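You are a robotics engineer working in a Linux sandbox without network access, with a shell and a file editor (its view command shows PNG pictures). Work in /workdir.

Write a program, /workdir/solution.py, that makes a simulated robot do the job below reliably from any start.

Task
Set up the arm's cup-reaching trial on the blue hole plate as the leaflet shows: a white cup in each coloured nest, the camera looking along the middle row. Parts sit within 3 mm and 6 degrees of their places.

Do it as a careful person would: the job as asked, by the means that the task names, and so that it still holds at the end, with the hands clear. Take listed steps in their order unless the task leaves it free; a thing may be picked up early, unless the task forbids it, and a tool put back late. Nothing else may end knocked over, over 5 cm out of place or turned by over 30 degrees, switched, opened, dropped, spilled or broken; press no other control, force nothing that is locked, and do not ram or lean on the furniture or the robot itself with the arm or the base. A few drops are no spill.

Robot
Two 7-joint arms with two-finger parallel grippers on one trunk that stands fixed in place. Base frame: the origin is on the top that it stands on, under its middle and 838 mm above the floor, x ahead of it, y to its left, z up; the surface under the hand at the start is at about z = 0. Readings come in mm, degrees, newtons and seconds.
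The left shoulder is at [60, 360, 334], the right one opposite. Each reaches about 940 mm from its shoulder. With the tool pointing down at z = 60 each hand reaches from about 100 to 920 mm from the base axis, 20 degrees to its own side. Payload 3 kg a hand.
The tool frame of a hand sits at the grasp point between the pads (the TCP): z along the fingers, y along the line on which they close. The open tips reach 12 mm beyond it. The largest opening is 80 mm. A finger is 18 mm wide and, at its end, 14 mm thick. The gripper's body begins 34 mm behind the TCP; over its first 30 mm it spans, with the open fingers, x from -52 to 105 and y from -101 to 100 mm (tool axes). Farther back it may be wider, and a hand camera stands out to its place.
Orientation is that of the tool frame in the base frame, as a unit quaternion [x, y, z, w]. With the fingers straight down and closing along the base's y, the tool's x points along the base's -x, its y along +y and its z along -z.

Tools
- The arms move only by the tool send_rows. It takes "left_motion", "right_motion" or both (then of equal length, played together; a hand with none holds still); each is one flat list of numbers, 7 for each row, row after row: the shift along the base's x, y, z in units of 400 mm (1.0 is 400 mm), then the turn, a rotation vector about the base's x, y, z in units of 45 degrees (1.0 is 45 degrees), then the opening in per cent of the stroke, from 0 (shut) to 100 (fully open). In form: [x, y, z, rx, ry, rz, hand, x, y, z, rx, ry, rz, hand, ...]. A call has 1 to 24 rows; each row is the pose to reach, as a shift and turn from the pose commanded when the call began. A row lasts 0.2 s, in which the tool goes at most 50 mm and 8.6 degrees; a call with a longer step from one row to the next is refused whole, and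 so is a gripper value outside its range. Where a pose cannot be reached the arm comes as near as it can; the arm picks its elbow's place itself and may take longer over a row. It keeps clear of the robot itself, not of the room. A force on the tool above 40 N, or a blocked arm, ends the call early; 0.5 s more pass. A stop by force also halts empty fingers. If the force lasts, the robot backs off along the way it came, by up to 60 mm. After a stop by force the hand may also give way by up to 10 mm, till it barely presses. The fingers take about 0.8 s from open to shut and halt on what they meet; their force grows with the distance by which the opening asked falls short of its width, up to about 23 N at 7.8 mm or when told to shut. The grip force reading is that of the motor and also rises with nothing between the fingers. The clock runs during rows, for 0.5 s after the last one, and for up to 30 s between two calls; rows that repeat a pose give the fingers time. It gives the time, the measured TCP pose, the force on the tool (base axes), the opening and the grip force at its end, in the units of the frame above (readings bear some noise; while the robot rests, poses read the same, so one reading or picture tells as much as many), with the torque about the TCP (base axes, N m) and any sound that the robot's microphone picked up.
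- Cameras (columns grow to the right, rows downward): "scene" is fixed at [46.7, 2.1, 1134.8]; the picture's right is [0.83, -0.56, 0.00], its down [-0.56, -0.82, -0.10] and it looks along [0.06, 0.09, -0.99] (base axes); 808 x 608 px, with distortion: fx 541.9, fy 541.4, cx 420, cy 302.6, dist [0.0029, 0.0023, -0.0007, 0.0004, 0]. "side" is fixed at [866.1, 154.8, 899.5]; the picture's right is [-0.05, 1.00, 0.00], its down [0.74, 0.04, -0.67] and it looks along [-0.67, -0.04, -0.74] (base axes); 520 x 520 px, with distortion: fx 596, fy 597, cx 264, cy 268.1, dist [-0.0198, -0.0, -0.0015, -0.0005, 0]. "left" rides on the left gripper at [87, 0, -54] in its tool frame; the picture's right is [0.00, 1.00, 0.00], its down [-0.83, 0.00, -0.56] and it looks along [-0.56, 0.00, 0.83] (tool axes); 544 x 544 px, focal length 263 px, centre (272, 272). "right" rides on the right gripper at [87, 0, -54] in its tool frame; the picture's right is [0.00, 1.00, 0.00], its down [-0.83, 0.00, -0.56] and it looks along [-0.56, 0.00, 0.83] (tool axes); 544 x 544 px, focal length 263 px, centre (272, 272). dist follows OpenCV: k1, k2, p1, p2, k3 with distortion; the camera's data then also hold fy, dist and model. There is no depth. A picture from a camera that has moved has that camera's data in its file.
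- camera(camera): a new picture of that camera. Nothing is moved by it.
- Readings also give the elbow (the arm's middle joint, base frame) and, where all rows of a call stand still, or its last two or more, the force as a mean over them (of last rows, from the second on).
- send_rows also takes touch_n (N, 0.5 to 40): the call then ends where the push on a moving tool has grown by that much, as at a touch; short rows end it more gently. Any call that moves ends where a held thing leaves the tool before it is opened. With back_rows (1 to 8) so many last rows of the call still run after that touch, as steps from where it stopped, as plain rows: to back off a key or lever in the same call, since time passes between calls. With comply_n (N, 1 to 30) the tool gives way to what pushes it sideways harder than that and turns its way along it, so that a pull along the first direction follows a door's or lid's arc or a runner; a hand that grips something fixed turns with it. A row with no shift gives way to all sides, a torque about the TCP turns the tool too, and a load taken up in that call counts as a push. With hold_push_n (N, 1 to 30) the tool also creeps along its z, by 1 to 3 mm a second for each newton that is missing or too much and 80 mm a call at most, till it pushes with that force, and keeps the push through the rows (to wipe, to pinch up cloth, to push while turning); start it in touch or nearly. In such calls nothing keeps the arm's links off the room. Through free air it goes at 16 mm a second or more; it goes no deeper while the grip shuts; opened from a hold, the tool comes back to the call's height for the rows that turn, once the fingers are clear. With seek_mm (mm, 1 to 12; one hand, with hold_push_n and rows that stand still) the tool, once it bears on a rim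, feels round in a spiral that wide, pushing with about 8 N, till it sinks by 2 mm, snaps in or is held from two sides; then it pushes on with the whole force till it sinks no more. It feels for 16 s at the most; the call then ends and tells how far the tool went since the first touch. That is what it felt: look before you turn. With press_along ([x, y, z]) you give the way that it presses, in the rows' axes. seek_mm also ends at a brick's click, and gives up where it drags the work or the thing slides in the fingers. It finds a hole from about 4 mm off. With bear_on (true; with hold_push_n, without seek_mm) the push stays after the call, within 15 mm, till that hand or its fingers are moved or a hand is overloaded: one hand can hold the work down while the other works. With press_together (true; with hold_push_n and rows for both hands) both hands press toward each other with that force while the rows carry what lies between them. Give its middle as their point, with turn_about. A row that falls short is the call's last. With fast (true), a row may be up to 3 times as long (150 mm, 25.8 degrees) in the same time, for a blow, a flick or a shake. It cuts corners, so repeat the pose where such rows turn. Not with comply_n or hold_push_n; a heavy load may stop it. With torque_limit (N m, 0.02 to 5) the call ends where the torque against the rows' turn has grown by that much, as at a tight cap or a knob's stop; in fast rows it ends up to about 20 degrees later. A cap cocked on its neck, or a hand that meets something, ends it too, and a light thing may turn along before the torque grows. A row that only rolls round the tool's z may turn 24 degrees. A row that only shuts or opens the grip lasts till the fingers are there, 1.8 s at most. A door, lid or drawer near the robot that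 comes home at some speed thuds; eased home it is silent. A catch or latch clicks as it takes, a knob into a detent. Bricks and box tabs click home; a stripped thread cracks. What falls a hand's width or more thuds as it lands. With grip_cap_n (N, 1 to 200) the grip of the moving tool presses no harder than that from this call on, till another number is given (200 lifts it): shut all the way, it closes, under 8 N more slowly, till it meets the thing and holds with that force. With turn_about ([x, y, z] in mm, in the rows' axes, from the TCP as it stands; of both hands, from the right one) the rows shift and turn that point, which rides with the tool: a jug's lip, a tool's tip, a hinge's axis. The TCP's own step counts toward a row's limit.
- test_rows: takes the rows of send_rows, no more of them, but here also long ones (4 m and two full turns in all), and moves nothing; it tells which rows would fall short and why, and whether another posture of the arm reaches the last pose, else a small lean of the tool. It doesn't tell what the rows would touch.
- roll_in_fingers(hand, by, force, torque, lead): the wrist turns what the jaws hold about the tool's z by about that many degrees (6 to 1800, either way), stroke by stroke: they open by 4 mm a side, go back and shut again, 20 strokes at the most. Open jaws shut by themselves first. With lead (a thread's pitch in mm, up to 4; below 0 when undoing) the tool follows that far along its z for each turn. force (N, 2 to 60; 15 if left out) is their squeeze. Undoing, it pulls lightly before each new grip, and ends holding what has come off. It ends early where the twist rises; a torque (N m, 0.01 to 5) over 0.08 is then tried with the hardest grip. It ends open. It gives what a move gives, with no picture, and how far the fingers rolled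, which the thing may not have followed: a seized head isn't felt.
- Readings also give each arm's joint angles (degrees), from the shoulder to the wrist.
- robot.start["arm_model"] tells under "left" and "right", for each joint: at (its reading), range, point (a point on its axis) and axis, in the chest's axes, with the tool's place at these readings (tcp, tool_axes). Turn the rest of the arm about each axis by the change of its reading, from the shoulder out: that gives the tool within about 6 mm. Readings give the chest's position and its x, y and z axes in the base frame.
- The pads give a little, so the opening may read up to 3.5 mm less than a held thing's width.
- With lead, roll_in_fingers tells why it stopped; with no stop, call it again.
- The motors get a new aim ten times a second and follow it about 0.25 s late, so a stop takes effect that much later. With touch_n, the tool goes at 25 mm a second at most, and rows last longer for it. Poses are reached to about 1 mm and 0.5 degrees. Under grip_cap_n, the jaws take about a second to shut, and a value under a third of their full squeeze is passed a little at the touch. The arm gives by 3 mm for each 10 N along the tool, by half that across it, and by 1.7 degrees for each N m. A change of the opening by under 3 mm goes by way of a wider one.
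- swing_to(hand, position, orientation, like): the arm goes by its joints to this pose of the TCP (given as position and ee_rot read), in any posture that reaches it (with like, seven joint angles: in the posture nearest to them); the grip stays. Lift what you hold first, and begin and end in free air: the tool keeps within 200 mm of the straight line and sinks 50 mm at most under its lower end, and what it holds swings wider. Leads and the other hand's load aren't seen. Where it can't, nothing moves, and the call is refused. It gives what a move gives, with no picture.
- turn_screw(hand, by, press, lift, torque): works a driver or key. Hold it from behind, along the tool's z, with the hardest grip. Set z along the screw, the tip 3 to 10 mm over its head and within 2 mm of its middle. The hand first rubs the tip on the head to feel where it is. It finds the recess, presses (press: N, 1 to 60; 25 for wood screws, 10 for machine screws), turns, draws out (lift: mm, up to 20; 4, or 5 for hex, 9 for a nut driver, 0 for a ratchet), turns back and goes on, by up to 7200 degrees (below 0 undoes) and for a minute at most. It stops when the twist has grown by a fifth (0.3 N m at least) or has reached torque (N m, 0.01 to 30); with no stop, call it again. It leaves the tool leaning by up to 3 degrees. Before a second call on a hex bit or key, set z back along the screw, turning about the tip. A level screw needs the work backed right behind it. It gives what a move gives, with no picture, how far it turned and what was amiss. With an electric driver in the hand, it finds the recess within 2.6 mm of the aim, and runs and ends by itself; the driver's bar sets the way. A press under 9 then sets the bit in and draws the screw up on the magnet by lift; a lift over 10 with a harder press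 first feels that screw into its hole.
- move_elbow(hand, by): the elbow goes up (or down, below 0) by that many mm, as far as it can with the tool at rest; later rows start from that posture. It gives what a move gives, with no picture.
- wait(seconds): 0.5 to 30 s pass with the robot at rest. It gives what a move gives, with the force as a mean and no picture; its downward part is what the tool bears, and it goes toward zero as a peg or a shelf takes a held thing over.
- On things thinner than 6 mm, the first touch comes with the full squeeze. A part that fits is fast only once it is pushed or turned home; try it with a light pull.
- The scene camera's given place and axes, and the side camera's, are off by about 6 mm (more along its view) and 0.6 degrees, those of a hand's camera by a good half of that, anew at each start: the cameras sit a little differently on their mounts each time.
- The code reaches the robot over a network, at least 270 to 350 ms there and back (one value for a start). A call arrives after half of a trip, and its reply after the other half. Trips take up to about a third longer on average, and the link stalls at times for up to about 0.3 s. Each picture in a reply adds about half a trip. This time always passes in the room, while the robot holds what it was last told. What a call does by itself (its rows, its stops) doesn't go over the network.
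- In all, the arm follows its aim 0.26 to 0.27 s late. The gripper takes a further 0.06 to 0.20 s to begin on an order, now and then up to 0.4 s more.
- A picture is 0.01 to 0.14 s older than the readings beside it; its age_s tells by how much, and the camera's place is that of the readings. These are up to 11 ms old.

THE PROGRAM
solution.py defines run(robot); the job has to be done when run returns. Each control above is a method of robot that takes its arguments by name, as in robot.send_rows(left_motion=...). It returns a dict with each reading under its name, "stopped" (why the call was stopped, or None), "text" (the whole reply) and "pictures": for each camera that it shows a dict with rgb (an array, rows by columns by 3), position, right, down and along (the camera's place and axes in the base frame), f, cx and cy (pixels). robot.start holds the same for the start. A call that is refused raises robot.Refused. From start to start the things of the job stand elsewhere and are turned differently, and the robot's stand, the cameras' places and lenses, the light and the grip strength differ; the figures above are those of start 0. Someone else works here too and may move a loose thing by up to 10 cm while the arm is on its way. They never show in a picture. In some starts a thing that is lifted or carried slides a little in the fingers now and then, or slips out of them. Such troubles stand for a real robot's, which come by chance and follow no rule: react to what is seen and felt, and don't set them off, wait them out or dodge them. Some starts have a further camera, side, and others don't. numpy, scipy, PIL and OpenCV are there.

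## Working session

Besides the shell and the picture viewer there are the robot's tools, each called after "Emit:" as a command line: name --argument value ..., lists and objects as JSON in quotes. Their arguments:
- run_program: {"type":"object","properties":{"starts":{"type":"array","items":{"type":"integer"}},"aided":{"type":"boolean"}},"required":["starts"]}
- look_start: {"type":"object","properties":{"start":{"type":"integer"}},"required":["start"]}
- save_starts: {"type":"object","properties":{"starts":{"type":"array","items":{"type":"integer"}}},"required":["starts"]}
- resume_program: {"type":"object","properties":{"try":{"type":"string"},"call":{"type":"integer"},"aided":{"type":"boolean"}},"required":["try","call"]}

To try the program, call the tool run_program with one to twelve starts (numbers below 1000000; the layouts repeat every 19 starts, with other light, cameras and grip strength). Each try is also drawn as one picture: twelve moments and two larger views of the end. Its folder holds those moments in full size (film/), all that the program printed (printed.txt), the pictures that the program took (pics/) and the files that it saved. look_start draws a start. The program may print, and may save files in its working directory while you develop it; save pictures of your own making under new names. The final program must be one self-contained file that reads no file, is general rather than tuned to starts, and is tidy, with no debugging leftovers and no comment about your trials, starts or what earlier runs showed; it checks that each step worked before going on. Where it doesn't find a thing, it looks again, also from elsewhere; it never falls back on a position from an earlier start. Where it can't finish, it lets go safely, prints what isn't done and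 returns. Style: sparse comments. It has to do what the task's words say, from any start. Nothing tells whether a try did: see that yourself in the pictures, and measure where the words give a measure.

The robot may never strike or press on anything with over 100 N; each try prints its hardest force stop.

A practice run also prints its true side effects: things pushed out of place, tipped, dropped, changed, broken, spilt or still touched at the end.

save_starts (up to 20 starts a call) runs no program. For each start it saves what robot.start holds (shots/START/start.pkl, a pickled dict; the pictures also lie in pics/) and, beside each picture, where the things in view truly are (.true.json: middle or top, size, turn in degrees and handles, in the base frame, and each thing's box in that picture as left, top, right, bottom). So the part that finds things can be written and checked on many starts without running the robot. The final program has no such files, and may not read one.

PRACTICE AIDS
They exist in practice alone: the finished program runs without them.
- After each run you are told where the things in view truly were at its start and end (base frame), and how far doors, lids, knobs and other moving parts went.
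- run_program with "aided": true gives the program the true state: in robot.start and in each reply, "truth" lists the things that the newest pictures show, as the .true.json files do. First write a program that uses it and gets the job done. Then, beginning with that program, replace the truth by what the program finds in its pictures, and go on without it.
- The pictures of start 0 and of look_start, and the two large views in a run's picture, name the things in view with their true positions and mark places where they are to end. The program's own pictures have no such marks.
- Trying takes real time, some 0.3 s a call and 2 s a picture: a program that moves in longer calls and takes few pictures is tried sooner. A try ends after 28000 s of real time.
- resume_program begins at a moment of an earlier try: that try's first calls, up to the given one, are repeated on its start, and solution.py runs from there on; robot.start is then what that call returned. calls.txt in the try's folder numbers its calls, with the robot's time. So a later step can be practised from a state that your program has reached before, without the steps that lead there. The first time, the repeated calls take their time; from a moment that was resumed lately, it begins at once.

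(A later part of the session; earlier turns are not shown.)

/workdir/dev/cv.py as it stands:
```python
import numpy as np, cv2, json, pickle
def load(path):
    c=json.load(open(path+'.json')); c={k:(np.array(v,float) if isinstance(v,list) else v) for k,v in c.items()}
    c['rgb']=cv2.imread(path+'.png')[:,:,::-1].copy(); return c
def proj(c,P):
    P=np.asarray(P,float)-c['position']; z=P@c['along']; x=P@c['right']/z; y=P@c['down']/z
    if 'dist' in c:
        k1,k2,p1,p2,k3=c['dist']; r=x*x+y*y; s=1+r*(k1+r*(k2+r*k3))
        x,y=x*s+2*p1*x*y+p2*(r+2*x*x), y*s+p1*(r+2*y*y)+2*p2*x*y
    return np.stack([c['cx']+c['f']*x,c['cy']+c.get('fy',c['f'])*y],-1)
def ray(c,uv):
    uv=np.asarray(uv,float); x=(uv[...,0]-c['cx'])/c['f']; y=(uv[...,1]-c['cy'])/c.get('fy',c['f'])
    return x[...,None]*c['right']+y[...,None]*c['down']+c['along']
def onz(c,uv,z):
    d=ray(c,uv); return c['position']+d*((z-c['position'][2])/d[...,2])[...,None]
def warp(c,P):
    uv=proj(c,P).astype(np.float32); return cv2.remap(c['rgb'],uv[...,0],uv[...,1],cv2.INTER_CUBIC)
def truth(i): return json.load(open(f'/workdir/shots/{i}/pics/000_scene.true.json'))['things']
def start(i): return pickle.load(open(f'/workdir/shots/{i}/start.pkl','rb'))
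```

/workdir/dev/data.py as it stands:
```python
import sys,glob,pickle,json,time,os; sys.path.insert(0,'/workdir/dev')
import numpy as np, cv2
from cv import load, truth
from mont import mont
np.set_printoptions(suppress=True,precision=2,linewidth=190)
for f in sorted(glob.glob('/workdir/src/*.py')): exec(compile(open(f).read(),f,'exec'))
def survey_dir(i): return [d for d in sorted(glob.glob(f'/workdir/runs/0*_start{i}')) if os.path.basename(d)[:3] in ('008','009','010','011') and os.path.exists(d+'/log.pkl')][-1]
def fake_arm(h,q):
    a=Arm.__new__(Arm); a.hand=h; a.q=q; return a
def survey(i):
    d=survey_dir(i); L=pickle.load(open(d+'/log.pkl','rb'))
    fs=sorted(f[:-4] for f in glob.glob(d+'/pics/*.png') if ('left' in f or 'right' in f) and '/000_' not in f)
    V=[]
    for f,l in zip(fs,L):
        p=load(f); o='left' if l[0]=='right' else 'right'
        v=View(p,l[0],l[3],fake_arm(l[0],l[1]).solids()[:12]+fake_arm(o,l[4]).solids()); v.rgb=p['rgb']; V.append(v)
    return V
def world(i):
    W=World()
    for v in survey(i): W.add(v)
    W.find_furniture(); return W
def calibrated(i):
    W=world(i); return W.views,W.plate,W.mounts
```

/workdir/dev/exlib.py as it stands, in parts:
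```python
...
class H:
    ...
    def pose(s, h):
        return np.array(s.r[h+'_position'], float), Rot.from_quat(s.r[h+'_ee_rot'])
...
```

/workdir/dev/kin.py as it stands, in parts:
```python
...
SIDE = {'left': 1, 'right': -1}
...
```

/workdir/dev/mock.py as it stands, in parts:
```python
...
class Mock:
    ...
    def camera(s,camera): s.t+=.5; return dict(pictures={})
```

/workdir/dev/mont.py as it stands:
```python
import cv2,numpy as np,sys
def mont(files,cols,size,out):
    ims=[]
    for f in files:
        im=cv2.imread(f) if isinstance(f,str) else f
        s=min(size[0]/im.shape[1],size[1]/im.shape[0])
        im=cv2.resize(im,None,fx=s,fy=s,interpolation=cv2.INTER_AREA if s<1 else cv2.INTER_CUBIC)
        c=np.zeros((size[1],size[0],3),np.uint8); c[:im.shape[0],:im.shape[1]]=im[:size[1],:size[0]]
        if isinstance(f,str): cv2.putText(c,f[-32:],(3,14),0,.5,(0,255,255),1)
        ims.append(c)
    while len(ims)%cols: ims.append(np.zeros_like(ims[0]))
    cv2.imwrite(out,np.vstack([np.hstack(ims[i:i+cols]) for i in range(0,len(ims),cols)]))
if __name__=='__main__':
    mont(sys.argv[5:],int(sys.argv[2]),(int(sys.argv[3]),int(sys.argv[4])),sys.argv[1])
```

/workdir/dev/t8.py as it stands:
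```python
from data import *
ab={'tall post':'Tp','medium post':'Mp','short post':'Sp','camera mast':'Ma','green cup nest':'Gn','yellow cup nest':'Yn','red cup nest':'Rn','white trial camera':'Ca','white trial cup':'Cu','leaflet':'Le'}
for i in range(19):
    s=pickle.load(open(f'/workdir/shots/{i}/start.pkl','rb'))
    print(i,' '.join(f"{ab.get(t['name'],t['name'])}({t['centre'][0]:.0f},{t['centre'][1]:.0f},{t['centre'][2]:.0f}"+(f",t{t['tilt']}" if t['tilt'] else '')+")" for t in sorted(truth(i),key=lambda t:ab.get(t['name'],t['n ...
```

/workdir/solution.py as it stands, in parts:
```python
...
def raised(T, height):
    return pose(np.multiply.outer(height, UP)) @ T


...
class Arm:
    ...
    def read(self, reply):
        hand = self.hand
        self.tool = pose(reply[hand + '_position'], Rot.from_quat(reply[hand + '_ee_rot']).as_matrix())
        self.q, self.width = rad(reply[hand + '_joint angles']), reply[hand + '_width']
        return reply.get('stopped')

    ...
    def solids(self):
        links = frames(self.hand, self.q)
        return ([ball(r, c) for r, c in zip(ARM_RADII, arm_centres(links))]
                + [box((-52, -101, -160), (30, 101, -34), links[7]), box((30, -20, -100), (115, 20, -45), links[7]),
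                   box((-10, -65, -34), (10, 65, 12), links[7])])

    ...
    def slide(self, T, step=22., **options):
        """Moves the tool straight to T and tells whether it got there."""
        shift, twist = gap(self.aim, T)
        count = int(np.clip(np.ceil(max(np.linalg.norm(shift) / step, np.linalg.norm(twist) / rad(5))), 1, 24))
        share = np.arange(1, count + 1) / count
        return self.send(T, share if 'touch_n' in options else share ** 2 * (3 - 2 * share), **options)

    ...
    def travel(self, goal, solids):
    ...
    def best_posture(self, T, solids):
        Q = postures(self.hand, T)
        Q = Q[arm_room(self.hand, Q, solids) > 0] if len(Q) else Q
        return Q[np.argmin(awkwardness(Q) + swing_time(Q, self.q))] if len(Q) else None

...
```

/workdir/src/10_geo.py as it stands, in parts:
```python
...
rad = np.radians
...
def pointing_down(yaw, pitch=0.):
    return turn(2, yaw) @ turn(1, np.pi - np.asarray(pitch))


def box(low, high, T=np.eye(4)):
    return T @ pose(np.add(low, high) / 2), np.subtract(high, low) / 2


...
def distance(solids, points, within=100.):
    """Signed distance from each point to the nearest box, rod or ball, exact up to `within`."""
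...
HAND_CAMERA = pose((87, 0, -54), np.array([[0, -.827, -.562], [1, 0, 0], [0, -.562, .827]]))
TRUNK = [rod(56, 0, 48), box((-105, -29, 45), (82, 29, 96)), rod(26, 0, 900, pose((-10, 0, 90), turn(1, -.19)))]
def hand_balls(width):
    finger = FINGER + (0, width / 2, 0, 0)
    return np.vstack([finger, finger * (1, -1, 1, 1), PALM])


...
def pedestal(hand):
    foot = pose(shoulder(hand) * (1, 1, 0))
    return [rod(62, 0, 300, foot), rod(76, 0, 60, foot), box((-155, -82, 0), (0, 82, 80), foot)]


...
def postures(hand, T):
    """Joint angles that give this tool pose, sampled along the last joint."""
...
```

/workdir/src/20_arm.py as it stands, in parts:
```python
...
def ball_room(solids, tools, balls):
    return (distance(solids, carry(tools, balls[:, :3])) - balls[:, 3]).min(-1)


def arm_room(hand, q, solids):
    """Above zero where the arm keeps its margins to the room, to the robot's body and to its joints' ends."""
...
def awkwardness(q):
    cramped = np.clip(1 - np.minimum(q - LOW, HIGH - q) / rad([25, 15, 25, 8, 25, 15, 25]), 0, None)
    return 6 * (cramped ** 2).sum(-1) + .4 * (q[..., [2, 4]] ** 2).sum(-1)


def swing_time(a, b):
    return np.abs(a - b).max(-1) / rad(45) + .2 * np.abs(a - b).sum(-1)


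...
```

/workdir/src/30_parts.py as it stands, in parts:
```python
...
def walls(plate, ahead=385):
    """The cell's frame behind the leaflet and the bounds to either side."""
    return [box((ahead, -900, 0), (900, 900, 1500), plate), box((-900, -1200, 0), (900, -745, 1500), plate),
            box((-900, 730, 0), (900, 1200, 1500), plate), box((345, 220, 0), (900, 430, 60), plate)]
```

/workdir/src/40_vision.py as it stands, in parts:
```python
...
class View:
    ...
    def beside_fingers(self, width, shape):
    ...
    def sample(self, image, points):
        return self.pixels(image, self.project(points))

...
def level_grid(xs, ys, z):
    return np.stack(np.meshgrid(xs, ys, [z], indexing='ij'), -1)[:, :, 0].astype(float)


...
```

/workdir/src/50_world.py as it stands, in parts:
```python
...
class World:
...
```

```bash
cd /workdir; sed -i "s/if t\['tilt'\] else/if t.get('tilt') else/" dev/t8.py; python3 dev/t8.py
```

```text
0 Ca(337,221,39) Cu(138,195,25) Cu(452,385,25) Cu(437,149,25) Gn(100,11,15) Le(613,21,133) Ma(415,-165,69) Mp(176,-25,13,t90) Rn(298,400,15) Sp(416,66,22) Tp(21,-126,47) Yn(406,-42,14,t34) L [433. 355. 335.] R [644. -75. 272.] scene [  47.    2. 1135.]
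1 Ca(172,169,39) Cu(280,196,25) Cu(392,320,25) Cu(478,322,25) Gn(105,-54,15) Le(600,-18,133) Ma(415,-215,69) Mp(262,-280,35) Rn(140,75,15) Sp(401,-158,22) Tp(507,-301,47) Yn(265,367,15) camera lead(802,521,19) cell camera head(877,431,123) cell camera lens(898,406,132) L [509. 438. 330.] R [484. -38. 262.] scene [ -76.   25. 1024.]
2 Ca(429,172,39) Cu(73,205,25) Cu(310,371,25) Cu(292,272,25) Gn(508,291,15) Le(609,-5,133) Ma(415,-215,69) Mp(192,-81,35) Rn(169,100,15) Sp(76,-132,22) Tp(123,-60,47) Yn(422,41,14,t34) camera lead(802,521,19) cell camera(876,452,87) cell camera head(877,431,123) cell camera lens(898,406,132) L [571. 393. 256.] R [664. -71. 302.] scene [-116.  161. 1046.]
3 Ca(52,157,39) Cu(377,353,25) Cu(406,242,25) Cu(250,346,25) Gn(323,54,14,t34) Le(473,-102,133) Ma(315,-215,69) Mp(38,80,35) Rn(297,191,15) Sp(210,-310,22) Tp(85,-127,47) Yn(110,-52,14,t34) camera lead(702,521,19) cell camera(776,451,87) cell camera head(777,431,123) cell camera lens(798,406,132) L [524. 389. 271.] R [653. -36. 243.] scene [ -99.  -92. 1013.]
4 Ca(494,297,39) Cu(138,56,25) Cu(137,150,25) Cu(307,359,25) Gn(366,195,14,t34) Le(588,6,133) Ma(415,-215,69) Mp(426,-142,35) Rn(208,-42,14,t34) Sp(440,-54,22) Tp(170,-145,13,t90) Yn(442,91,15) camera lead(802,521,19) cell camera(876,452,87) cell camera head(877,431,123) cell camera lens(898,406,132) L [526. 320. 275.] R [537. -88. 314.] scene [  72. -178.  992.]
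5 Ca(418,-113,39) Cu(260,323,25) Cu(518,320,25) Cu(436,196,25) Gn(139,-77,15) Le(594,-31,133) Ma(415,-215,69) Mp(182,16,35) Rn(330,171,14,t34) Sp(255,10,26) Tp(101,33,47) Yn(97,101,15) camera lead(802,521,19) cell camera(876,452,87) cell camera head(877,431,123) cell camera lens(898,406,132) L [553. 382. 256.] R [572. -97. 288.] scene [ -35. -176. 1020.]
6 Ca(412,235,43) Cu(98,185,25) Cu(340,335,25) Cu(429,324,25) Gn(317,189,15) Le(624,1,133) Ma(415,-215,69) Mp(23,-127,35) Rn(124,-17,15) Sp(119,-136,22) Tp(99,67,47) Yn(424,10,15) camera lead(802,521,19) cell camera head(877,431,123) cell camera lens(898,405,132) L [502. 447. 313.] R [522.  18. 275.] scene [  59.  158. 1097.]
7 Ca(445,-47,24,t78) Cu(105,208,25) Cu(491,318,25) Cu(407,355,25) Gn(197,-43,14,t34) Le(577,13,133) Ma(415,-215,69) Mp(91,-48,35) Rn(323,309,15) Sp(332,-314,22) Tp(433,-135,47) Yn(162,48,15) cell camera head(877,431,123) cell camera lens(898,406,132) L [543. 215. 316.] R [ 577. -249.  264.] scene [ -82.  -82. 1033.]
8 Ca(453,84,21,t93) Cu(476,279,25) Cu(430,189,25) Cu(412,364,25) Gn(210,-90,14,t34) Le(618,-68,133) Ma(415,-215,69) Mp(162,18,35) Rn(347,198,14,t34) Sp(347,-251,22) Tp(177,78,47) Yn(512,369,15) camera lead(802,521,19) cell camera(876,451,87) cell camera head(877,431,123) cell camera lens(898,405,132) L [525. 421. 324.] R [676. -41. 306.] scene [-95.   2. 887.]
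9 Ca(386,186,29,t59) Cu(169,149,25) Cu(269,347,25) Cu(480,305,25) Gn(53,149,15) Le(620,-47,133) Ma(415,-215,69) Mp(433,-9,35) Rn(431,81,15) Sp(183,63,22) Tp(319,-174,47) Yn(307,199,14,t34) L [455. 379. 345.] R [636. -80. 255.] scene [ 111. -135.  998.]
10 Ca(517,367,39) Cu(250,320,25) Cu(402,330,25) Cu(374,187,25) Gn(141,-110,15) Le(616,-64,133) Ma(415,-215,69) Mp(235,-289,35) Rn(264,168,14,t34) Sp(180,-39,13,t90) Tp(447,-63,13,t90) Yn(126,72,15) tester lid clamp(121,632,-21) L [376. 432. 275.] R [580.  38. 306.] scene [  61.  117. 1015.]
11 Ca(179,128,21,t93) Cu(243,306,25) Cu(348,285,25) Cu(475,331,25) Gn(108,79,15) Le(605,-8,133) Ma(415,-215,69) Mp(277,-285,35) Rn(427,127,15) Sp(448,-105,22) Tp(176,-72,47) Yn(339,177,14,t34) L [458. 466. 323.] R [556. -63. 304.] scene [ -34. -141. 1019.]
12 Ca(277,314,39) Cu(383,347,25) Cu(152,78,25) Cu(504,272,25) Gn(266,167,14,t34) Le(597,-30,133) Ma(415,-215,69) Mp(70,48,35) Rn(199,-17,15) Sp(223,-250,22) Tp(439,-123,47) Yn(95,196,15) camera lead(802,521,19) cell camera(876,452,87) cell camera head(877,431,123) cell camera lens(898,406,132) L [498. 451. 290.] R [522. -84. 247.] scene [  12.  178. 1056.]
13 Ca(421,139,39) Cu(229,347,25) Cu(110,229,25) Cu(470,329,25) Gn(155,-124,15) Le(585,-42,133) Ma(415,-215,69) Mp(445,75,35) Rn(311,199,14,t34) Sp(164,-265,22) Tp(177,-19,13,t90) Yn(161,52,15) L [438. 419. 325.] R [618. -59. 317.] scene [  19.  118. 1089.]
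14 Ca(263,168,39) Cu(418,356,25) Cu(332,388,25) Cu(48,205,25) Gn(132,-131,15) Le(579,10,133) Ma(415,-215,69) Mp(187,-33,35) Rn(425,-62,15) Sp(441,61,22) Tp(449,-327,47) Yn(263,305,15) cell camera head(877,431,123) L [483. 414. 327.] R [485. -20. 253.] scene [-104.  -88. 1118.]
15 Ca(171,78,24,t93) Cu(254,321,25) Cu(425,72,25) Cu(103,95,25) Gn(254,189,15) Le(606,-25,133) Ma(415,-215,69) Mp(75,-41,35) Rn(160,-21,15) Sp(236,-269,22) Tp(448,-106,47) Yn(419,279,14,t34) camera lead(802,521,19) cell camera(876,451,87) cell camera head(877,431,123) cell camera lens(898,405,132) L [520. 432. 292.] R [ 615. -187.  336.] scene [ -45.  152. 1065.]
16 Ca(233,311,23,t93) Cu(104,83,25) Cu(84,209,25) Cu(382,334,25) Gn(500,304,15) Le(621,-49,133) Ma(415,-215,69) Mp(448,-277,35) Rn(175,-117,15) Sp(263,-139,22) Tp(450,-66,13,t90) Yn(409,174,14,t34) camera lead(802,521,19) cell camera(876,451,87) cell camera head(877,431,123) cell camera lens(898,405,132) L [527. 419. 329.] R [558. -47. 294.] scene [  11.   61. 1108.]
17 Ca(418,159,24,t93) Cu(272,317,25) Cu(117,43,25) Cu(503,313,25) Gn(418,35,14,t34) Le(618,-44,133) Ma(415,-215,69) Mp(443,-155,35) Rn(413,312,15) Sp(116,-60,22) Tp(356,-159,47) Yn(387,399,15) L [440. 471. 341.] R [572. -17. 268.] scene [ -88.  108. 1014.]
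18 Ca(299,360,39) Cu(127,202,25) Cu(177,421,25) Cu(463,445,25) Gn(429,197,15) Le(616,-18,133) Ma(415,-165,69) Mp(100,16,35) Rn(412,96,14,t34) Sp(165,-211,22) Tp(414,-114,47) Yn(207,185,14,t34) camera lead(802,571,19) cell camera head(877,481,123) L [491. 470. 326.] R [484. -27. 246.] scene [ -99.  111. 1040.]
```

```bash
cd /workdir; export OMP_NUM_THREADS=1 OPENBLAS_NUM_THREADS=1; cat > dev/t9.py <<'E'
from data import *
P=np.array([t['centre'] for i in range(19) for t in truth(i) if t['name'].split()[0] in ('white','tall','medium','short','green','yellow','red') ],float)
G=level_grid(np.arange(0,561,40),np.arange(-360,481,40),25).reshape(-1,3)
ped=pedestal('left')+pedestal('right')+TRUNK
G=G[distance(ped,G)>35]; P=np.vstack([P,G])
v=View.__new__(View); v.optics=(263,271.5,271.5); mask=v.beside_fingers(80,(544,544)); v.open=mask
S=TRUNK+walls(pose((210,60,0)),470)+[box((-900,-900,-200),(1100,900,268))]
C=[]
for h in SIDE:
  for x in range(130,480,45):
    for y in range(-360,460,45):
      if y*SIDE[h]<-60: continue
      for yaw in range(-180,180,30):
        for pitch in (0,-17):
          T=pose((x,y,302),pointing_down(rad(yaw),rad(pitch)))
          if ball_room(S,T,hand_balls(80))<15: continue
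          Q=postures(h,T)[::3]
          if not len(Q): continue
          Q=Q[arm_room(h,Q,S)>10]
          if not len(Q): continue
          a=awkwardness(Q); 
          if a.min()>1.2: continue
          v.place=T@HAND_CAMERA; eye=v.place[:3,3]; d=eye-P; r=np.linalg.norm(d,axis=1)
          vis=np.min([v.sample(mask,P+o) for o in ((25,0,0),(-25,0,0),(0,25,0),(0,-25,0))],0)*(distance(ped,P[:,None]+d[:,None]*np.linspace(0,1,20)[:,None]).min(1)>15)
          C.append((h,x,y,yaw,pitch,a.min(),Q[a.argmin()],vis*np.minimum(1,(330/r)**2)*(r<600),eye))
pickle.dump((C,P),open('dev/cov.pkl','wb')); print(len(C))
E
time python3 dev/t9.py; cat > dev/t10.py <<'E'
from data import *
C,P=pickle.load(open('dev/cov.pkl','rb')); Wt=np.array([c[7] for c in C]); Q=np.array([c[6] for c in C]); H=np.array([c[0]=='left' for c in C]); E=np.array([c[8] for c in C]); A=np.array([c[5] for c in C])
rng=np.random.default_rng(0); best=None
for rep in range(30):
    sel=list(rng.choice(np.flatnonzero(~H),4))+list(rng.choice(np.flatnonzero(H),4))
    for it in range(5):
        for k in range(8):
            rest=[s for j,s in enumerate(sel) if j!=k]; tot=Wt[rest].sum(0)+Wt
            cost=(1/(tot+.2)**2).mean(1)*10+.03*A+1e3*(H!=(k>3))+.3*np.exp(-(np.linalg.norm(E[:,None]-E[rest],axis=2)/110)**2).sum(1)
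            for j in (k-1,k+1):
                if 0<=j<8 and (j>3)==(k>3): cost=cost+.02*swing_time(Q,Q[sel[j]])
            sel[k]=cost.argmin()
    tot=Wt[sel].sum(0); c=(1/(tot+.2)**2).mean()
    if best is None or c<best[0]: best=(c,list(sel),tot)
c,sel,tot=best; print(c,np.percentile(tot,[0,1,5,25,50]),P[np.argsort(tot)[:6]])
for s in sel: print(C[s][:6],np.degrees(C[s][6]).round(),E[s])
E
python3 dev/t10.py
```

```text
0
real	0m13.602s
user	0m12.418s
sys	0m0.114s
Traceback (most recent call last):
  File "/workdir/dev/t10.py", line 5, in <module>
    sel=list(rng.choice(np.flatnonzero(~H),4))+list(rng.choice(np.flatnonzero(H),4))
                                       ^^
TypeError: ufunc 'invert' not supported for the input types, and the inputs could not be safely coerced to any supported types according to the casting rule ''safe''
```

```bash
cd /workdir; export OMP_NUM_THREADS=1 OPENBLAS_NUM_THREADS=1; sed -i 's/arm_room(h,Q,S)>10/arm_room(h,Q,S)>3/' dev/t9.py; time python3 dev/t9.py; python3 dev/t10.py
```

```text
3137
0.12024062464785089 [0.79 1.33 1.9  2.5  2.99] [[ 560.  480.   25.]
 [   0.  480.   25.]
 [   0. -240.   25.]
 [ 560. -360.   25.]
 [ 560. -320.   25.]
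 [  40.  480.   25.]]
('right', 355, -135, -180, -17, np.float64(0.021072181042539998)) [  37.  -37.    4.  162.  -12.   42. -131.] [ 422.41 -135.    379.08]
('right', 355, -270, 90, 0, np.float64(0.0013850990169089175)) [ 20. -43.  -3. 162.  -2.  61. -71.] [ 355. -357.  356.]
('right', 265, -135, 60, -17, np.float64(0.0022861543975140736)) [ 45. -31.   4. 152.  -1.  77. -11.] [ 231.29 -193.38  379.08]
('right', 220, 45, 0, -17, np.float64(0.037365081762618026)) [ 73. -13. -10. 137.  14.  64.  56.] [152.59  45.   379.08]
('left', 265, 270, -90, -17, np.float64(0.16972130652345446)) [ 60. -61. -22. 166. -30.  88. -34.] [265.   337.41 379.08]
('left', 355, 450, -120, 0, np.float64(0.00015163753720347792)) [ -16.  -43.   -1.  162.   -1.   61. -136.] [398.5  525.34 356.  ]
('left', 355, 90, -180, -17, np.float64(0.027820561576431597)) [  34.  -30.   12.  157.   -9.   41. -129.] [422.41  90.   379.08]
('left', 400, 270, -150, -17, np.float64(0.02104947476558966)) [  10.  -41.   10.  164.   -9.   45. -126.] [458.38 303.71 379.08]
real	0m21.112s
user	0m19.393s
sys	0m1.011s
```

```bash
cd /workdir; export OMP_NUM_THREADS=1 OPENBLAS_NUM_THREADS=1; cat > dev/ex.py <<'E'

SURVEY = {'right': [(355, -135, 180), (370, -270, 100), (265, -135, 60), (220, 45, 0)],
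          'left': [(355, 90, 180), (400, 270, -150), (355, 440, -120), (265, 270, -90), (260, 150, -10)]}
def run(robot):
    import time, pickle
    arms = {h: Arm(robot, h) for h in SIDE}
    slab = World().solids()
    for a in arms.values():
        if a.tool[2, 3] < 330: a.slide(raised(a.tool, 330 - a.tool[2, 3]))
    def others(a):
        o = 'left' if a.hand == 'right' else 'right'
        return slab+arms[o].solids()+pedestal(o)
    def park(a):
        q = a.best_posture(pose((420, 490*SIDE[a.hand], 400), pointing_down(0)), slab)
        a.travel(q, others(a))
    log = []
    for a in arms.values():
        if a.tool[0, 3] > 520: a.slide(pose((500, a.tool[1, 3], 350), a.tool[:3, :3]))
    park(arms['left'])
    for h, o in (('right', 'left'), ('left', 'right')):
        a = arms[h]
        for x, y, yaw in SURVEY[h]:
            S = others(a)
            q = a.best_posture(pose((x, y, 302), pointing_down(rad(yaw), rad(-17))), S)
            a.travel(q, S)
            robot.camera(camera=h)
            log.append((h, a.q, a.tool, a.width, arms[o].q, q))
        park(a)
    robot.camera(camera='scene')
    pickle.dump(log, open('log.pkl', 'wb'))
E
cat src/*.py dev/ex.py > solution.py; cat dev/t1.py; cat > dev/t1.py <<'E'
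import sys,time,os; sys.path.insert(0,'/workdir/dev')
from mock import Mock
G={}; exec(open('/workdir/solution.py').read(),G); os.chdir('/tmp')
for i in map(int,sys.argv[1:]):
    m=Mock(G,i,i==0); t=time.time(); G['run'](m); print(i,round(m.t),m.n,round(time.time()-t,1))
E
python3 dev/t1.py $(seq 0 18)
```

```text
import sys,time,os; sys.path.insert(0,'/workdir/dev')
from mock import *
G={}; exec(open('/workdir/solution.py').read(),G); os.chdir('/tmp')
for i in range(19):
    m=Mock(G,i,i==0); t=time.time()
    try: G['run'](m)
    except Exception as e: print('ERR',repr(e))
    print(i,round(m.t),m.n,round(time.time()-t,1))
  swing left [420. 490. 400.] [ -6. -33. -12. 139.  -7.  73. -14.]
  swing right [ 355. -135.  302.] [  48.  -37.   -8.  161.  -23.   44. -124.]
  swing right [ 370. -270.  302.] [  3. -40.  21. 158.  -4.  62. -79.]
  swing right [ 265. -135.  302.] [  6. -41.  40. 151.  18.  80. -31.]
  swing right [220.  45. 302.] [ 22. -16.  39. 136.  27.  69.  46.]
  swing right [ 420. -490.  400.] [  0. -33. -17. 139.  -9.  73. -11.]
  swing left [355.  90. 302.] [  57.  -30.  -11.  156.  -26.   45. -116.]
  swing left [400. 270. 302.] [  41.  -42.  -21.  162.  -35.   53. -106.]
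  swing left [355. 440. 302.] [ 25. -60. -33. 167. -47.  68. -96.]
  swing left [265. 270. 302.] [ 28. -58.   7. 168.  -9.  78. -56.]
  swing left [260. 150. 302.] [ 23. -38.  17. 155.  18.  78.  19.]
  swing left [420. 490. 400.] [ -6. -33. -12. 139.  -7.  73. -14.]
0 40 14 1.8
1 39 14 1.8
2 44 16 1.9
3 43 16 1.6
4 42 16 1.7
5 43 16 1.6
6 41 15 1.7
7 42 16 1.9
8 43 16 1.8
9 40 14 1.6
10 41 15 1.6
11 40 15 1.5
12 41 15 1.5
13 41 15 1.5
14 39 14 1.6
15 41 15 1.8
16 42 16 1.5
17 40 14 1.4
18 39 14 1.6
```

Emit:
run_program --starts '[0,1,2,3,4,5,6,7,8,9]' --aided true

```text
start 0: the program ran to its end; ended at 43 s after 24 calls; force stops 0; side effects: none; picture: runs/011_start0/film.png
truly, at the start (base frame, mm): short post middle [416.0, 66.0, 22.0], turned -50.0 degrees; red cup nest middle [298.0, 400.0, 15.0], turned 6.0 degrees; white trial cup middle [138.0, 195.0, 25.0], turned 92.0 degrees; medium post middle [176.0, -25.0, 13.0], turned -91.0 degrees; yellow cup nest middle [406.0, -42.0, 14.0], turned -82.0 degrees; white trial cup middle [452.0, 385.0, 25.0], turned 59.0 degrees; tall post middle [21.0, -126.0, 47.0], turned 143.0 degrees; green cup nest middle [100.0, 11.0, 15.0], turned 111.0 degrees; white trial cup middle [437.0, 149.0, 25.0], turned -3.0 degrees; camera mast middle [415.0, -165.0, 69.0], turned -90.0 degrees; white trial camera middle [337.0, 221.0, 39.0], turned -121.0 degrees; leaflet middle [613.0, 21.0, 133.0], turned -83.0 degrees
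truly, at the end (base frame, mm): short post middle [416.0, 66.0, 22.0], turned -50.0 degrees; red cup nest middle [298.0, 400.0, 15.0], turned 6.0 degrees; white trial cup middle [138.0, 195.0, 25.0], turned 92.0 degrees; medium post middle [176.0, -25.0, 13.0], turned -91.0 degrees; yellow cup nest middle [406.0, -42.0, 14.0], turned -82.0 degrees; white trial cup middle [452.0, 385.0, 25.0], turned 59.0 degrees; tall post middle [21.0, -126.0, 47.0], turned 143.0 degrees; green cup nest middle [100.0, 11.0, 15.0], turned 111.0 degrees; white trial cup middle [437.0, 149.0, 25.0], turned -3.0 degrees; camera mast middle [415.0, -165.0, 69.0], turned -90.0 degrees; white trial camera middle [337.0, 221.0, 39.0], turned -121.0 degrees

start 1: the program ran to its end; ended at 39 s after 24 calls; force stops 0; side effects: none; picture: runs/011_start1/film.png
truly, at the start (base frame, mm): short post middle [401.0, -158.0, 22.0], turned 83.0 degrees; red cup nest middle [140.0, 75.0, 15.0], turned -58.0 degrees; white trial cup middle [280.0, 196.0, 25.0], turned -151.0 degrees; medium post middle [262.0, -280.0, 35.0], turned 173.0 degrees; yellow cup nest middle [265.0, 367.0, 15.0], turned -54.0 degrees; white trial cup middle [392.0, 320.0, 25.0], turned -119.0 degrees; tall post middle [507.0, -301.0, 47.0], turned 118.0 degrees; green cup nest middle [105.0, -54.0, 15.0], turned -116.0 degrees; white trial cup middle [478.0, 322.0, 25.0], turned 95.0 degrees; camera mast middle [415.0, -215.0, 69.0], turned -90.0 degrees; white trial camera middle [172.0, 169.0, 39.0], turned -168.0 degrees; leaflet middle [600.0, -18.0, 133.0], turned -85.0 degrees; cell camera head middle [877.0, 431.0, 123.0], turned to 0.0 degrees (shut -90.0, open 90.0); camera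 lead middle [802.0, 521.0, 19.0]; cell camera lens middle [898.0, 406.0, 132.0], turned to -0.1 degrees (shut -15.0, open 60.0)
truly, at the end (base frame, mm): short post middle [401.0, -158.0, 22.0], turned 83.0 degrees; red cup nest middle [140.0, 75.0, 15.0], turned -58.0 degrees; white trial cup middle [280.0, 196.0, 25.0], turned -151.0 degrees; medium post middle [262.0, -280.0, 35.0], turned 173.0 degrees; yellow cup nest middle [265.0, 367.0, 15.0], turned -54.0 degrees; white trial cup middle [392.0, 320.0, 25.0], turned -119.0 degrees; tall post middle [507.0, -301.0, 47.0], turned 118.0 degrees; green cup nest middle [105.0, -54.0, 15.0], turned -116.0 degrees; white trial cup middle [478.0, 322.0, 25.0], turned 95.0 degrees; camera mast middle [415.0, -215.0, 69.0], turned -90.0 degrees; white trial camera middle [172.0, 169.0, 39.0], turned -168.0 degrees
truly, parts that move: cell camera head turns from -90 (shut) to 90 (open) degrees: 0 at the start, 0 to 0 on the way, 0 at the end; cell camera lens turns from -15 (shut) to 60 (open) degrees: -0.1 at the start, -0.1 to -0.1 on the way, -0.1 at the end; tester lid clamp turns from 0 (shut) to 90 (open) degrees: 90 at the start, 90 to 90 on the way, 90 at the end

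start 2: the program ran to its end; ended at 45 s after 26 calls; force stops 0; side effects: none; picture: runs/011_start2/film.png
truly, at the start (base frame, mm): short post middle [76.0, -132.0, 22.0], turned 164.0 degrees; red cup nest middle [169.0, 100.0, 15.0], turned -14.0 degrees; white trial cup middle [73.0, 205.0, 25.0], turned 48.0 degrees; medium post middle [192.0, -81.0, 35.0], turned -43.0 degrees; yellow cup nest middle [422.0, 41.0, 14.0], turned -150.0 degrees; white trial cup middle [310.0, 371.0, 25.0], turned 6.0 degrees; tall post middle [123.0, -60.0, 47.0], turned -69.0 degrees; green cup nest middle [508.0, 291.0, 15.0], turned 119.0 degrees; white trial cup middle [292.0, 272.0, 25.0], turned 157.0 degrees; camera mast middle [415.0, -215.0, 69.0], turned -90.0 degrees; white trial camera middle [429.0, 172.0, 39.0], turned -70.0 degrees; leaflet middle [609.0, -5.0, 133.0], turned -82.0 degrees; cell camera head middle [877.0, 431.0, 123.0], turned to 0.0 degrees (shut -90.0, open 90.0); cell camera lens middle [898.0, 406.0, 132.0], turned to -0.1 degrees (shut -15.0, open 60.0); camera lead middle [802.0, 521.0, 19.0]; cell camera middle [876.0, 452.0, 87.0], turned -90.0 degrees
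truly, at the end (base frame, mm): short post middle [76.0, -132.0, 22.0], turned 164.0 degrees; red cup nest middle [169.0, 100.0, 15.0], turned -14.0 degrees; white trial cup middle [73.0, 205.0, 25.0], turned 48.0 degrees; medium post middle [192.0, -81.0, 35.0], turned -43.0 degrees; yellow cup nest middle [422.0, 41.0, 14.0], turned -150.0 degrees; white trial cup middle [310.0, 371.0, 25.0], turned 6.0 degrees; tall post middle [123.0, -60.0, 47.0], turned -69.0 degrees; green cup nest middle [508.0, 291.0, 15.0], turned 119.0 degrees; white trial cup middle [292.0, 272.0, 25.0], turned 157.0 degrees; camera mast middle [415.0, -215.0, 69.0], turned -90.0 degrees; white trial camera middle [429.0, 172.0, 39.0], turned -70.0 degrees
truly, parts that move: cell camera head turns from -90 (shut) to 90 (open) degrees: 0 at the start, 0 to 0 on the way, 0 at the end; cell camera lens turns from -15 (shut) to 60 (open) degrees: -0.1 at the start, -0.1 to -0.1 on the way, -0.1 at the end; tester lid clamp turns from 0 (shut) to 90 (open) degrees: 90 at the start, 90 to 90 on the way, 90 at the end

start 3: the program ran to its end; ended at 45 s after 26 calls; force stops 0; side effects: none; picture: runs/011_start3/film.png
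truly, at the start (base frame, mm): short post middle [210.0, -310.0, 22.0], turned 83.0 degrees; red cup nest middle [297.0, 191.0, 15.0], turned 117.0 degrees; white trial cup middle [377.0, 353.0, 25.0], turned 75.0 degrees; medium post middle [38.0, 80.0, 35.0], turned -67.0 degrees; yellow cup nest middle [110.0, -52.0, 14.0], turned -174.0 degrees; white trial cup middle [406.0, 242.0, 25.0], turned -164.0 degrees; tall post middle [85.0, -127.0, 47.0], turned 16.0 degrees; green cup nest middle [323.0, 54.0, 14.0], turned 92.0 degrees; white trial cup middle [250.0, 346.0, 25.0], turned -132.0 degrees; camera mast middle [315.0, -215.0, 69.0], turned -90.0 degrees; white trial camera middle [52.0, 157.0, 39.0], turned 178.0 degrees; leaflet middle [473.0, -102.0, 133.0], turned -91.0 degrees; cell camera head middle [777.0, 431.0, 123.0], turned to 0.0 degrees (shut -90.0, open 90.0); cell camera lens middle [798.0, 406.0, 132.0], turned to -0.1 degrees (shut -15.0, open 60.0); cell camera middle [776.0, 451.0, 87.0], turned -90.0 degrees; camera lead middle [702.0, 521.0, 19.0]
truly, at the end (base frame, mm): short post middle [210.0, -310.0, 22.0], turned 83.0 degrees; red cup nest middle [297.0, 191.0, 15.0], turned 117.0 degrees; white trial cup middle [377.0, 353.0, 25.0], turned 75.0 degrees; medium post middle [38.0, 80.0, 35.0], turned -67.0 degrees; yellow cup nest middle [110.0, -52.0, 14.0], turned -174.0 degrees; white trial cup middle [406.0, 242.0, 25.0], turned -164.0 degrees; tall post middle [85.0, -127.0, 47.0], turned 16.0 degrees; green cup nest middle [323.0, 54.0, 14.0], turned 92.0 degrees; white trial cup middle [250.0, 346.0, 25.0], turned -132.0 degrees; camera mast middle [315.0, -215.0, 69.0], turned -90.0 degrees; white trial camera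 middle [52.0, 157.0, 39.0], turned 178.0 degrees
truly, parts that move: cell camera head turns from -90 (shut) to 90 (open) degrees: 0 at the start, 0 to 0 on the way, 0 at the end; cell camera lens turns from -15 (shut) to 60 (open) degrees: -0.1 at the start, -0.1 to -0.1 on the way, -0.1 at the end

start 4: the program ran to its end; ended at 46 s after 26 calls; force stops 0; side effects: none; picture: runs/011_start4/film.png
truly, at the start (base frame, mm): short post middle [440.0, -54.0, 22.0], turned 106.0 degrees; red cup nest middle [208.0, -42.0, 14.0], turned -176.0 degrees; white trial cup middle [138.0, 56.0, 25.0], turned 86.0 degrees; medium post middle [426.0, -142.0, 35.0], turned 51.0 degrees; yellow cup nest middle [442.0, 91.0, 15.0], turned -104.0 degrees; white trial cup middle [137.0, 150.0, 25.0], turned 129.0 degrees; tall post middle [170.0, -145.0, 13.0], turned 2.0 degrees; green cup nest middle [366.0, 195.0, 14.0], turned 112.0 degrees; white trial cup middle [307.0, 359.0, 25.0], turned 53.0 degrees; camera mast middle [415.0, -215.0, 69.0], turned -90.0 degrees; white trial camera middle [494.0, 297.0, 39.0], turned 18.0 degrees; leaflet middle [588.0, 6.0, 133.0], turned -89.0 degrees; cell camera head middle [877.0, 431.0, 123.0], turned to 0.0 degrees (shut -90.0, open 90.0); cell camera lens middle [898.0, 406.0, 132.0], turned to -0.1 degrees (shut -15.0, open 60.0); camera lead middle [802.0, 521.0, 19.0]; cell camera middle [876.0, 452.0, 87.0], turned -90.0 degrees
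truly, at the end (base frame, mm): short post middle [440.0, -54.0, 22.0], turned 106.0 degrees; red cup nest middle [208.0, -42.0, 14.0], turned -176.0 degrees; white trial cup middle [138.0, 56.0, 25.0], turned 86.0 degrees; medium post middle [426.0, -142.0, 35.0], turned 51.0 degrees; yellow cup nest middle [442.0, 91.0, 15.0], turned -104.0 degrees; white trial cup middle [137.0, 150.0, 25.0], turned 129.0 degrees; tall post middle [170.0, -145.0, 13.0], turned 2.0 degrees; green cup nest middle [366.0, 195.0, 14.0], turned 112.0 degrees; white trial cup middle [307.0, 359.0, 25.0], turned 53.0 degrees; camera mast middle [415.0, -215.0, 69.0], turned -90.0 degrees; white trial camera middle [494.0, 297.0, 39.0], turned 18.0 degrees
truly, parts that move: cell camera head turns from -90 (shut) to 90 (open) degrees: 0 at the start, 0 to 0 on the way, 0 at the end; cell camera lens turns from -15 (shut) to 60 (open) degrees: -0.1 at the start, -0.1 to -0.1 on the way, -0.1 at the end; tester lid clamp turns from 0 (shut) to 90 (open) degrees: 90 at the start, 90 to 90 on the way, 90 at the end

start 5: the program ran to its end; ended at 45 s after 26 calls; force stops 0; side effects: none; picture: runs/011_start5/film.png
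truly, at the start (base frame, mm): short post middle [255.0, 10.0, 26.0], turned 10.0 degrees; red cup nest middle [330.0, 171.0, 14.0], turned -96.0 degrees; white trial cup middle [260.0, 323.0, 25.0], turned 41.0 degrees; medium post middle [182.0, 16.0, 35.0], turned -115.0 degrees; yellow cup nest middle [97.0, 101.0, 15.0], turned -55.0 degrees; white trial cup middle [518.0, 320.0, 25.0], turned 73.0 degrees; tall post middle [101.0, 33.0, 47.0], turned -18.0 degrees; green cup nest middle [139.0, -77.0, 15.0], turned 66.0 degrees; white trial cup middle [436.0, 196.0, 25.0], turned -28.0 degrees; camera mast middle [415.0, -215.0, 69.0], turned -90.0 degrees; white trial camera middle [418.0, -113.0, 39.0], turned 42.0 degrees; leaflet middle [594.0, -31.0, 133.0], turned -93.0 degrees; cell camera head middle [877.0, 431.0, 123.0], turned to 0.0 degrees (shut -90.0, open 90.0); cell camera lens middle [898.0, 406.0, 132.0], turned to -0.1 degrees (shut -15.0, open 60.0); camera lead middle [802.0, 521.0, 19.0]; cell camera middle [876.0, 452.0, 87.0], turned -90.0 degrees
truly, at the end (base frame, mm): short post middle [255.0, 10.0, 26.0], turned 10.0 degrees; red cup nest middle [330.0, 171.0, 14.0], turned -96.0 degrees; white trial cup middle [260.0, 323.0, 25.0], turned 41.0 degrees; medium post middle [182.0, 16.0, 35.0], turned -115.0 degrees; yellow cup nest middle [97.0, 101.0, 15.0], turned -55.0 degrees; white trial cup middle [518.0, 320.0, 25.0], turned 73.0 degrees; tall post middle [101.0, 33.0, 47.0], turned -18.0 degrees; green cup nest middle [139.0, -77.0, 15.0], turned 66.0 degrees; white trial cup middle [436.0, 196.0, 25.0], turned -28.0 degrees; camera mast middle [415.0, -215.0, 69.0], turned -90.0 degrees; white trial camera middle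 [418.0, -113.0, 39.0], turned 42.0 degrees
truly, parts that move: cell camera head turns from -90 (shut) to 90 (open) degrees: 0 at the start, 0 to 0 on the way, 0 at the end; cell camera lens turns from -15 (shut) to 60 (open) degrees: -0.1 at the start, -0.1 to -0.1 on the way, -0.1 at the end; tester lid clamp turns from 0 (shut) to 90 (open) degrees: 90 at the start, 90 to 90 on the way, 90 at the end

start 6: the program ran to its end; ended at 45 s after 25 calls; force stops 0; side effects: none; picture: runs/011_start6/film.png
truly, at the start (base frame, mm): short post middle [119.0, -136.0, 22.0], turned -47.0 degrees; red cup nest middle [124.0, -17.0, 15.0], turned 160.0 degrees; white trial cup middle [98.0, 185.0, 25.0], turned -5.0 degrees; medium post middle [23.0, -127.0, 35.0], turned -89.0 degrees; yellow cup nest middle [424.0, 10.0, 15.0], turned 104.0 degrees; white trial cup middle [340.0, 335.0, 25.0], turned 1.0 degrees; tall post middle [99.0, 67.0, 47.0], turned -85.0 degrees; green cup nest middle [317.0, 189.0, 15.0], turned -75.0 degrees; white trial cup middle [429.0, 324.0, 25.0], turned -40.0 degrees; camera mast middle [415.0, -215.0, 69.0], turned -90.0 degrees; white trial camera middle [412.0, 235.0, 43.0], turned -90.0 degrees; leaflet middle [624.0, 1.0, 133.0], turned -89.0 degrees; cell camera head middle [877.0, 431.0, 123.0], turned to 0.0 degrees (shut -90.0, open 90.0); camera lead middle [802.0, 521.0, 19.0]; cell camera lens middle [898.0, 405.0, 132.0], turned to -0.1 degrees (shut -15.0, open 60.0)
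truly, at the end (base frame, mm): short post middle [119.0, -136.0, 22.0], turned -47.0 degrees; red cup nest middle [124.0, -17.0, 15.0], turned 160.0 degrees; white trial cup middle [98.0, 185.0, 25.0], turned -5.0 degrees; medium post middle [23.0, -127.0, 35.0], turned -89.0 degrees; yellow cup nest middle [424.0, 10.0, 15.0], turned 104.0 degrees; white trial cup middle [340.0, 335.0, 25.0], turned 1.0 degrees; tall post middle [99.0, 67.0, 47.0], turned -85.0 degrees; green cup nest middle [317.0, 189.0, 15.0], turned -75.0 degrees; white trial cup middle [429.0, 324.0, 25.0], turned -40.0 degrees; camera mast middle [415.0, -215.0, 69.0], turned -90.0 degrees; white trial camera middle [412.0, 235.0, 43.0], turned -90.0 degrees
truly, parts that move: cell camera head turns from -90 (shut) to 90 (open) degrees: 0 at the start, 0 to 0 on the way, 0 at the end; cell camera lens turns from -15 (shut) to 60 (open) degrees: -0.1 at the start, -0.1 to -0.1 on the way, -0.1 at the end; tester lid clamp turns from 0 (shut) to 90 (open) degrees: 90 at the start, 90 to 90 on the way, 90 at the end

start 7: the program ran to its end; ended at 45 s after 26 calls; force stops 0; side effects: none; picture: runs/011_start7/film.png
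truly, at the start (base frame, mm): short post middle [332.0, -314.0, 22.0], turned 121.0 degrees; red cup nest middle [323.0, 309.0, 15.0], turned 114.0 degrees; white trial cup middle [105.0, 208.0, 25.0], turned 47.0 degrees; medium post middle [91.0, -48.0, 35.0], turned 171.0 degrees; yellow cup nest middle [162.0, 48.0, 15.0], turned 108.0 degrees; white trial cup middle [491.0, 318.0, 25.0], turned 176.0 degrees; tall post middle [433.0, -135.0, 47.0], turned 11.0 degrees; green cup nest middle [197.0, -43.0, 14.0], turned 55.0 degrees; white trial cup middle [407.0, 355.0, 25.0], turned -20.0 degrees; camera mast middle [415.0, -215.0, 69.0], turned -90.0 degrees; white trial camera middle [445.0, -47.0, 24.0], turned 80.0 degrees; leaflet middle [577.0, 13.0, 133.0], turned -91.0 degrees; cell camera head middle [877.0, 431.0, 123.0], turned to 0.0 degrees (shut -90.0, open 90.0); cell camera lens middle [898.0, 406.0, 132.0], turned to -0.1 degrees (shut -15.0, open 60.0)
truly, at the end (base frame, mm): short post middle [332.0, -314.0, 22.0], turned 121.0 degrees; red cup nest middle [323.0, 309.0, 15.0], turned 114.0 degrees; white trial cup middle [105.0, 208.0, 25.0], turned 47.0 degrees; medium post middle [91.0, -48.0, 35.0], turned 171.0 degrees; yellow cup nest middle [162.0, 48.0, 15.0], turned 108.0 degrees; white trial cup middle [491.0, 318.0, 25.0], turned 176.0 degrees; tall post middle [433.0, -135.0, 47.0], turned 11.0 degrees; green cup nest middle [197.0, -43.0, 14.0], turned 55.0 degrees; white trial cup middle [407.0, 355.0, 25.0], turned -20.0 degrees; camera mast middle [415.0, -215.0, 69.0], turned -90.0 degrees; white trial camera middle [445.0, -47.0, 24.0], turned 80.0 degrees
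truly, parts that move: cell camera head turns from -90 (shut) to 90 (open) degrees: 0 at the start, 0 to 0 on the way, 0 at the end; cell camera lens turns from -15 (shut) to 60 (open) degrees: -0.1 at the start, -0.1 to -0.1 on the way, -0.1 at the end; tester lid clamp turns from 0 (shut) to 90 (open) degrees: 90 at the start, 90 to 90 on the way, 90 at the end

start 8: the program ran to its end; ended at 43 s after 26 calls; force stops 0; side effects: none; picture: runs/011_start8/film.png
truly, at the start (base frame, mm): short post middle [347.0, -251.0, 22.0], turned 157.0 degrees; red cup nest middle [347.0, 198.0, 14.0], turned -72.0 degrees; white trial cup middle [476.0, 279.0, 25.0], turned 102.0 degrees; medium post middle [162.0, 18.0, 35.0], turned 26.0 degrees; yellow cup nest middle [512.0, 369.0, 15.0], turned 67.0 degrees; white trial cup middle [430.0, 189.0, 25.0], turned -60.0 degrees; tall post middle [177.0, 78.0, 47.0], turned 6.0 degrees; green cup nest middle [210.0, -90.0, 14.0], turned -111.0 degrees; white trial cup middle [412.0, 364.0, 25.0], turned 116.0 degrees; camera mast middle [415.0, -215.0, 69.0], turned -90.0 degrees; white trial camera middle [453.0, 84.0, 21.0], turned 102.0 degrees; leaflet middle [618.0, -68.0, 133.0], turned -80.0 degrees; cell camera head middle [877.0, 431.0, 123.0], turned to 0.0 degrees (shut -90.0, open 90.0); cell camera lens middle [898.0, 405.0, 132.0], turned to -0.1 degrees (shut -15.0, open 60.0); camera lead middle [802.0, 521.0, 19.0]; cell camera middle [876.0, 451.0, 87.0], turned -90.0 degrees
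truly, at the end (base frame, mm): short post middle [347.0, -251.0, 22.0], turned 157.0 degrees; red cup nest middle [347.0, 198.0, 14.0], turned -72.0 degrees; white trial cup middle [476.0, 279.0, 25.0], turned 102.0 degrees; medium post middle [162.0, 18.0, 35.0], turned 26.0 degrees; yellow cup nest middle [512.0, 369.0, 15.0], turned 67.0 degrees; white trial cup middle [430.0, 189.0, 25.0], turned -60.0 degrees; tall post middle [177.0, 78.0, 47.0], turned 6.0 degrees; green cup nest middle [210.0, -90.0, 14.0], turned -111.0 degrees; white trial cup middle [412.0, 364.0, 25.0], turned 116.0 degrees; camera mast middle [415.0, -215.0, 69.0], turned -90.0 degrees; white trial camera middle [453.0, 84.0, 21.0], turned 102.0 degrees
truly, parts that move: cell camera head turns from -90 (shut) to 90 (open) degrees: 0 at the start, 0 to 0 on the way, 0 at the end; cell camera lens turns from -15 (shut) to 60 (open) degrees: -0.1 at the start, -0.1 to -0.1 on the way, -0.1 at the end; tester lid clamp turns from 0 (shut) to 90 (open) degrees: 90 at the start, 90 to 90 on the way, 90 at the end

start 9: the program ran to its end; ended at 42 s after 24 calls; force stops 0; side effects: none; picture: runs/011_start9/film.png
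truly, at the start (base frame, mm): short post middle [183.0, 63.0, 22.0], turned -141.0 degrees; red cup nest middle [431.0, 81.0, 15.0], turned 148.0 degrees; white trial cup middle [169.0, 149.0, 25.0], turned -98.0 degrees; medium post middle [433.0, -9.0, 35.0], turned -139.0 degrees; yellow cup nest middle [307.0, 199.0, 14.0], turned 156.0 degrees; white trial cup middle [269.0, 347.0, 25.0], turned -66.0 degrees; tall post middle [319.0, -174.0, 47.0], turned 52.0 degrees; green cup nest middle [53.0, 149.0, 15.0], turned -92.0 degrees; white trial cup middle [480.0, 305.0, 25.0], turned 31.0 degrees; camera mast middle [415.0, -215.0, 69.0], turned -90.0 degrees; white trial camera middle [386.0, 186.0, 29.0], turned -179.0 degrees; leaflet middle [620.0, -47.0, 133.0], turned -81.0 degrees
truly, at the end (base frame, mm): short post middle [183.0, 63.0, 22.0], turned -141.0 degrees; red cup nest middle [431.0, 81.0, 15.0], turned 148.0 degrees; white trial cup middle [169.0, 149.0, 25.0], turned -98.0 degrees; medium post middle [433.0, -9.0, 35.0], turned -139.0 degrees; yellow cup nest middle [307.0, 199.0, 14.0], turned 156.0 degrees; white trial cup middle [269.0, 347.0, 25.0], turned -66.0 degrees; tall post middle [319.0, -174.0, 47.0], turned 52.0 degrees; green cup nest middle [53.0, 149.0, 15.0], turned -92.0 degrees; white trial cup middle [480.0, 305.0, 25.0], turned 31.0 degrees; camera mast middle [415.0, -215.0, 69.0], turned -90.0 degrees; white trial camera middle [386.0, 186.0, 29.0], turned -179.0 degrees
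truly, parts that move: tester lid clamp turns from 0 (shut) to 90 (open) degrees: 90 at the start, 90 to 90 on the way, 90 at the end
```

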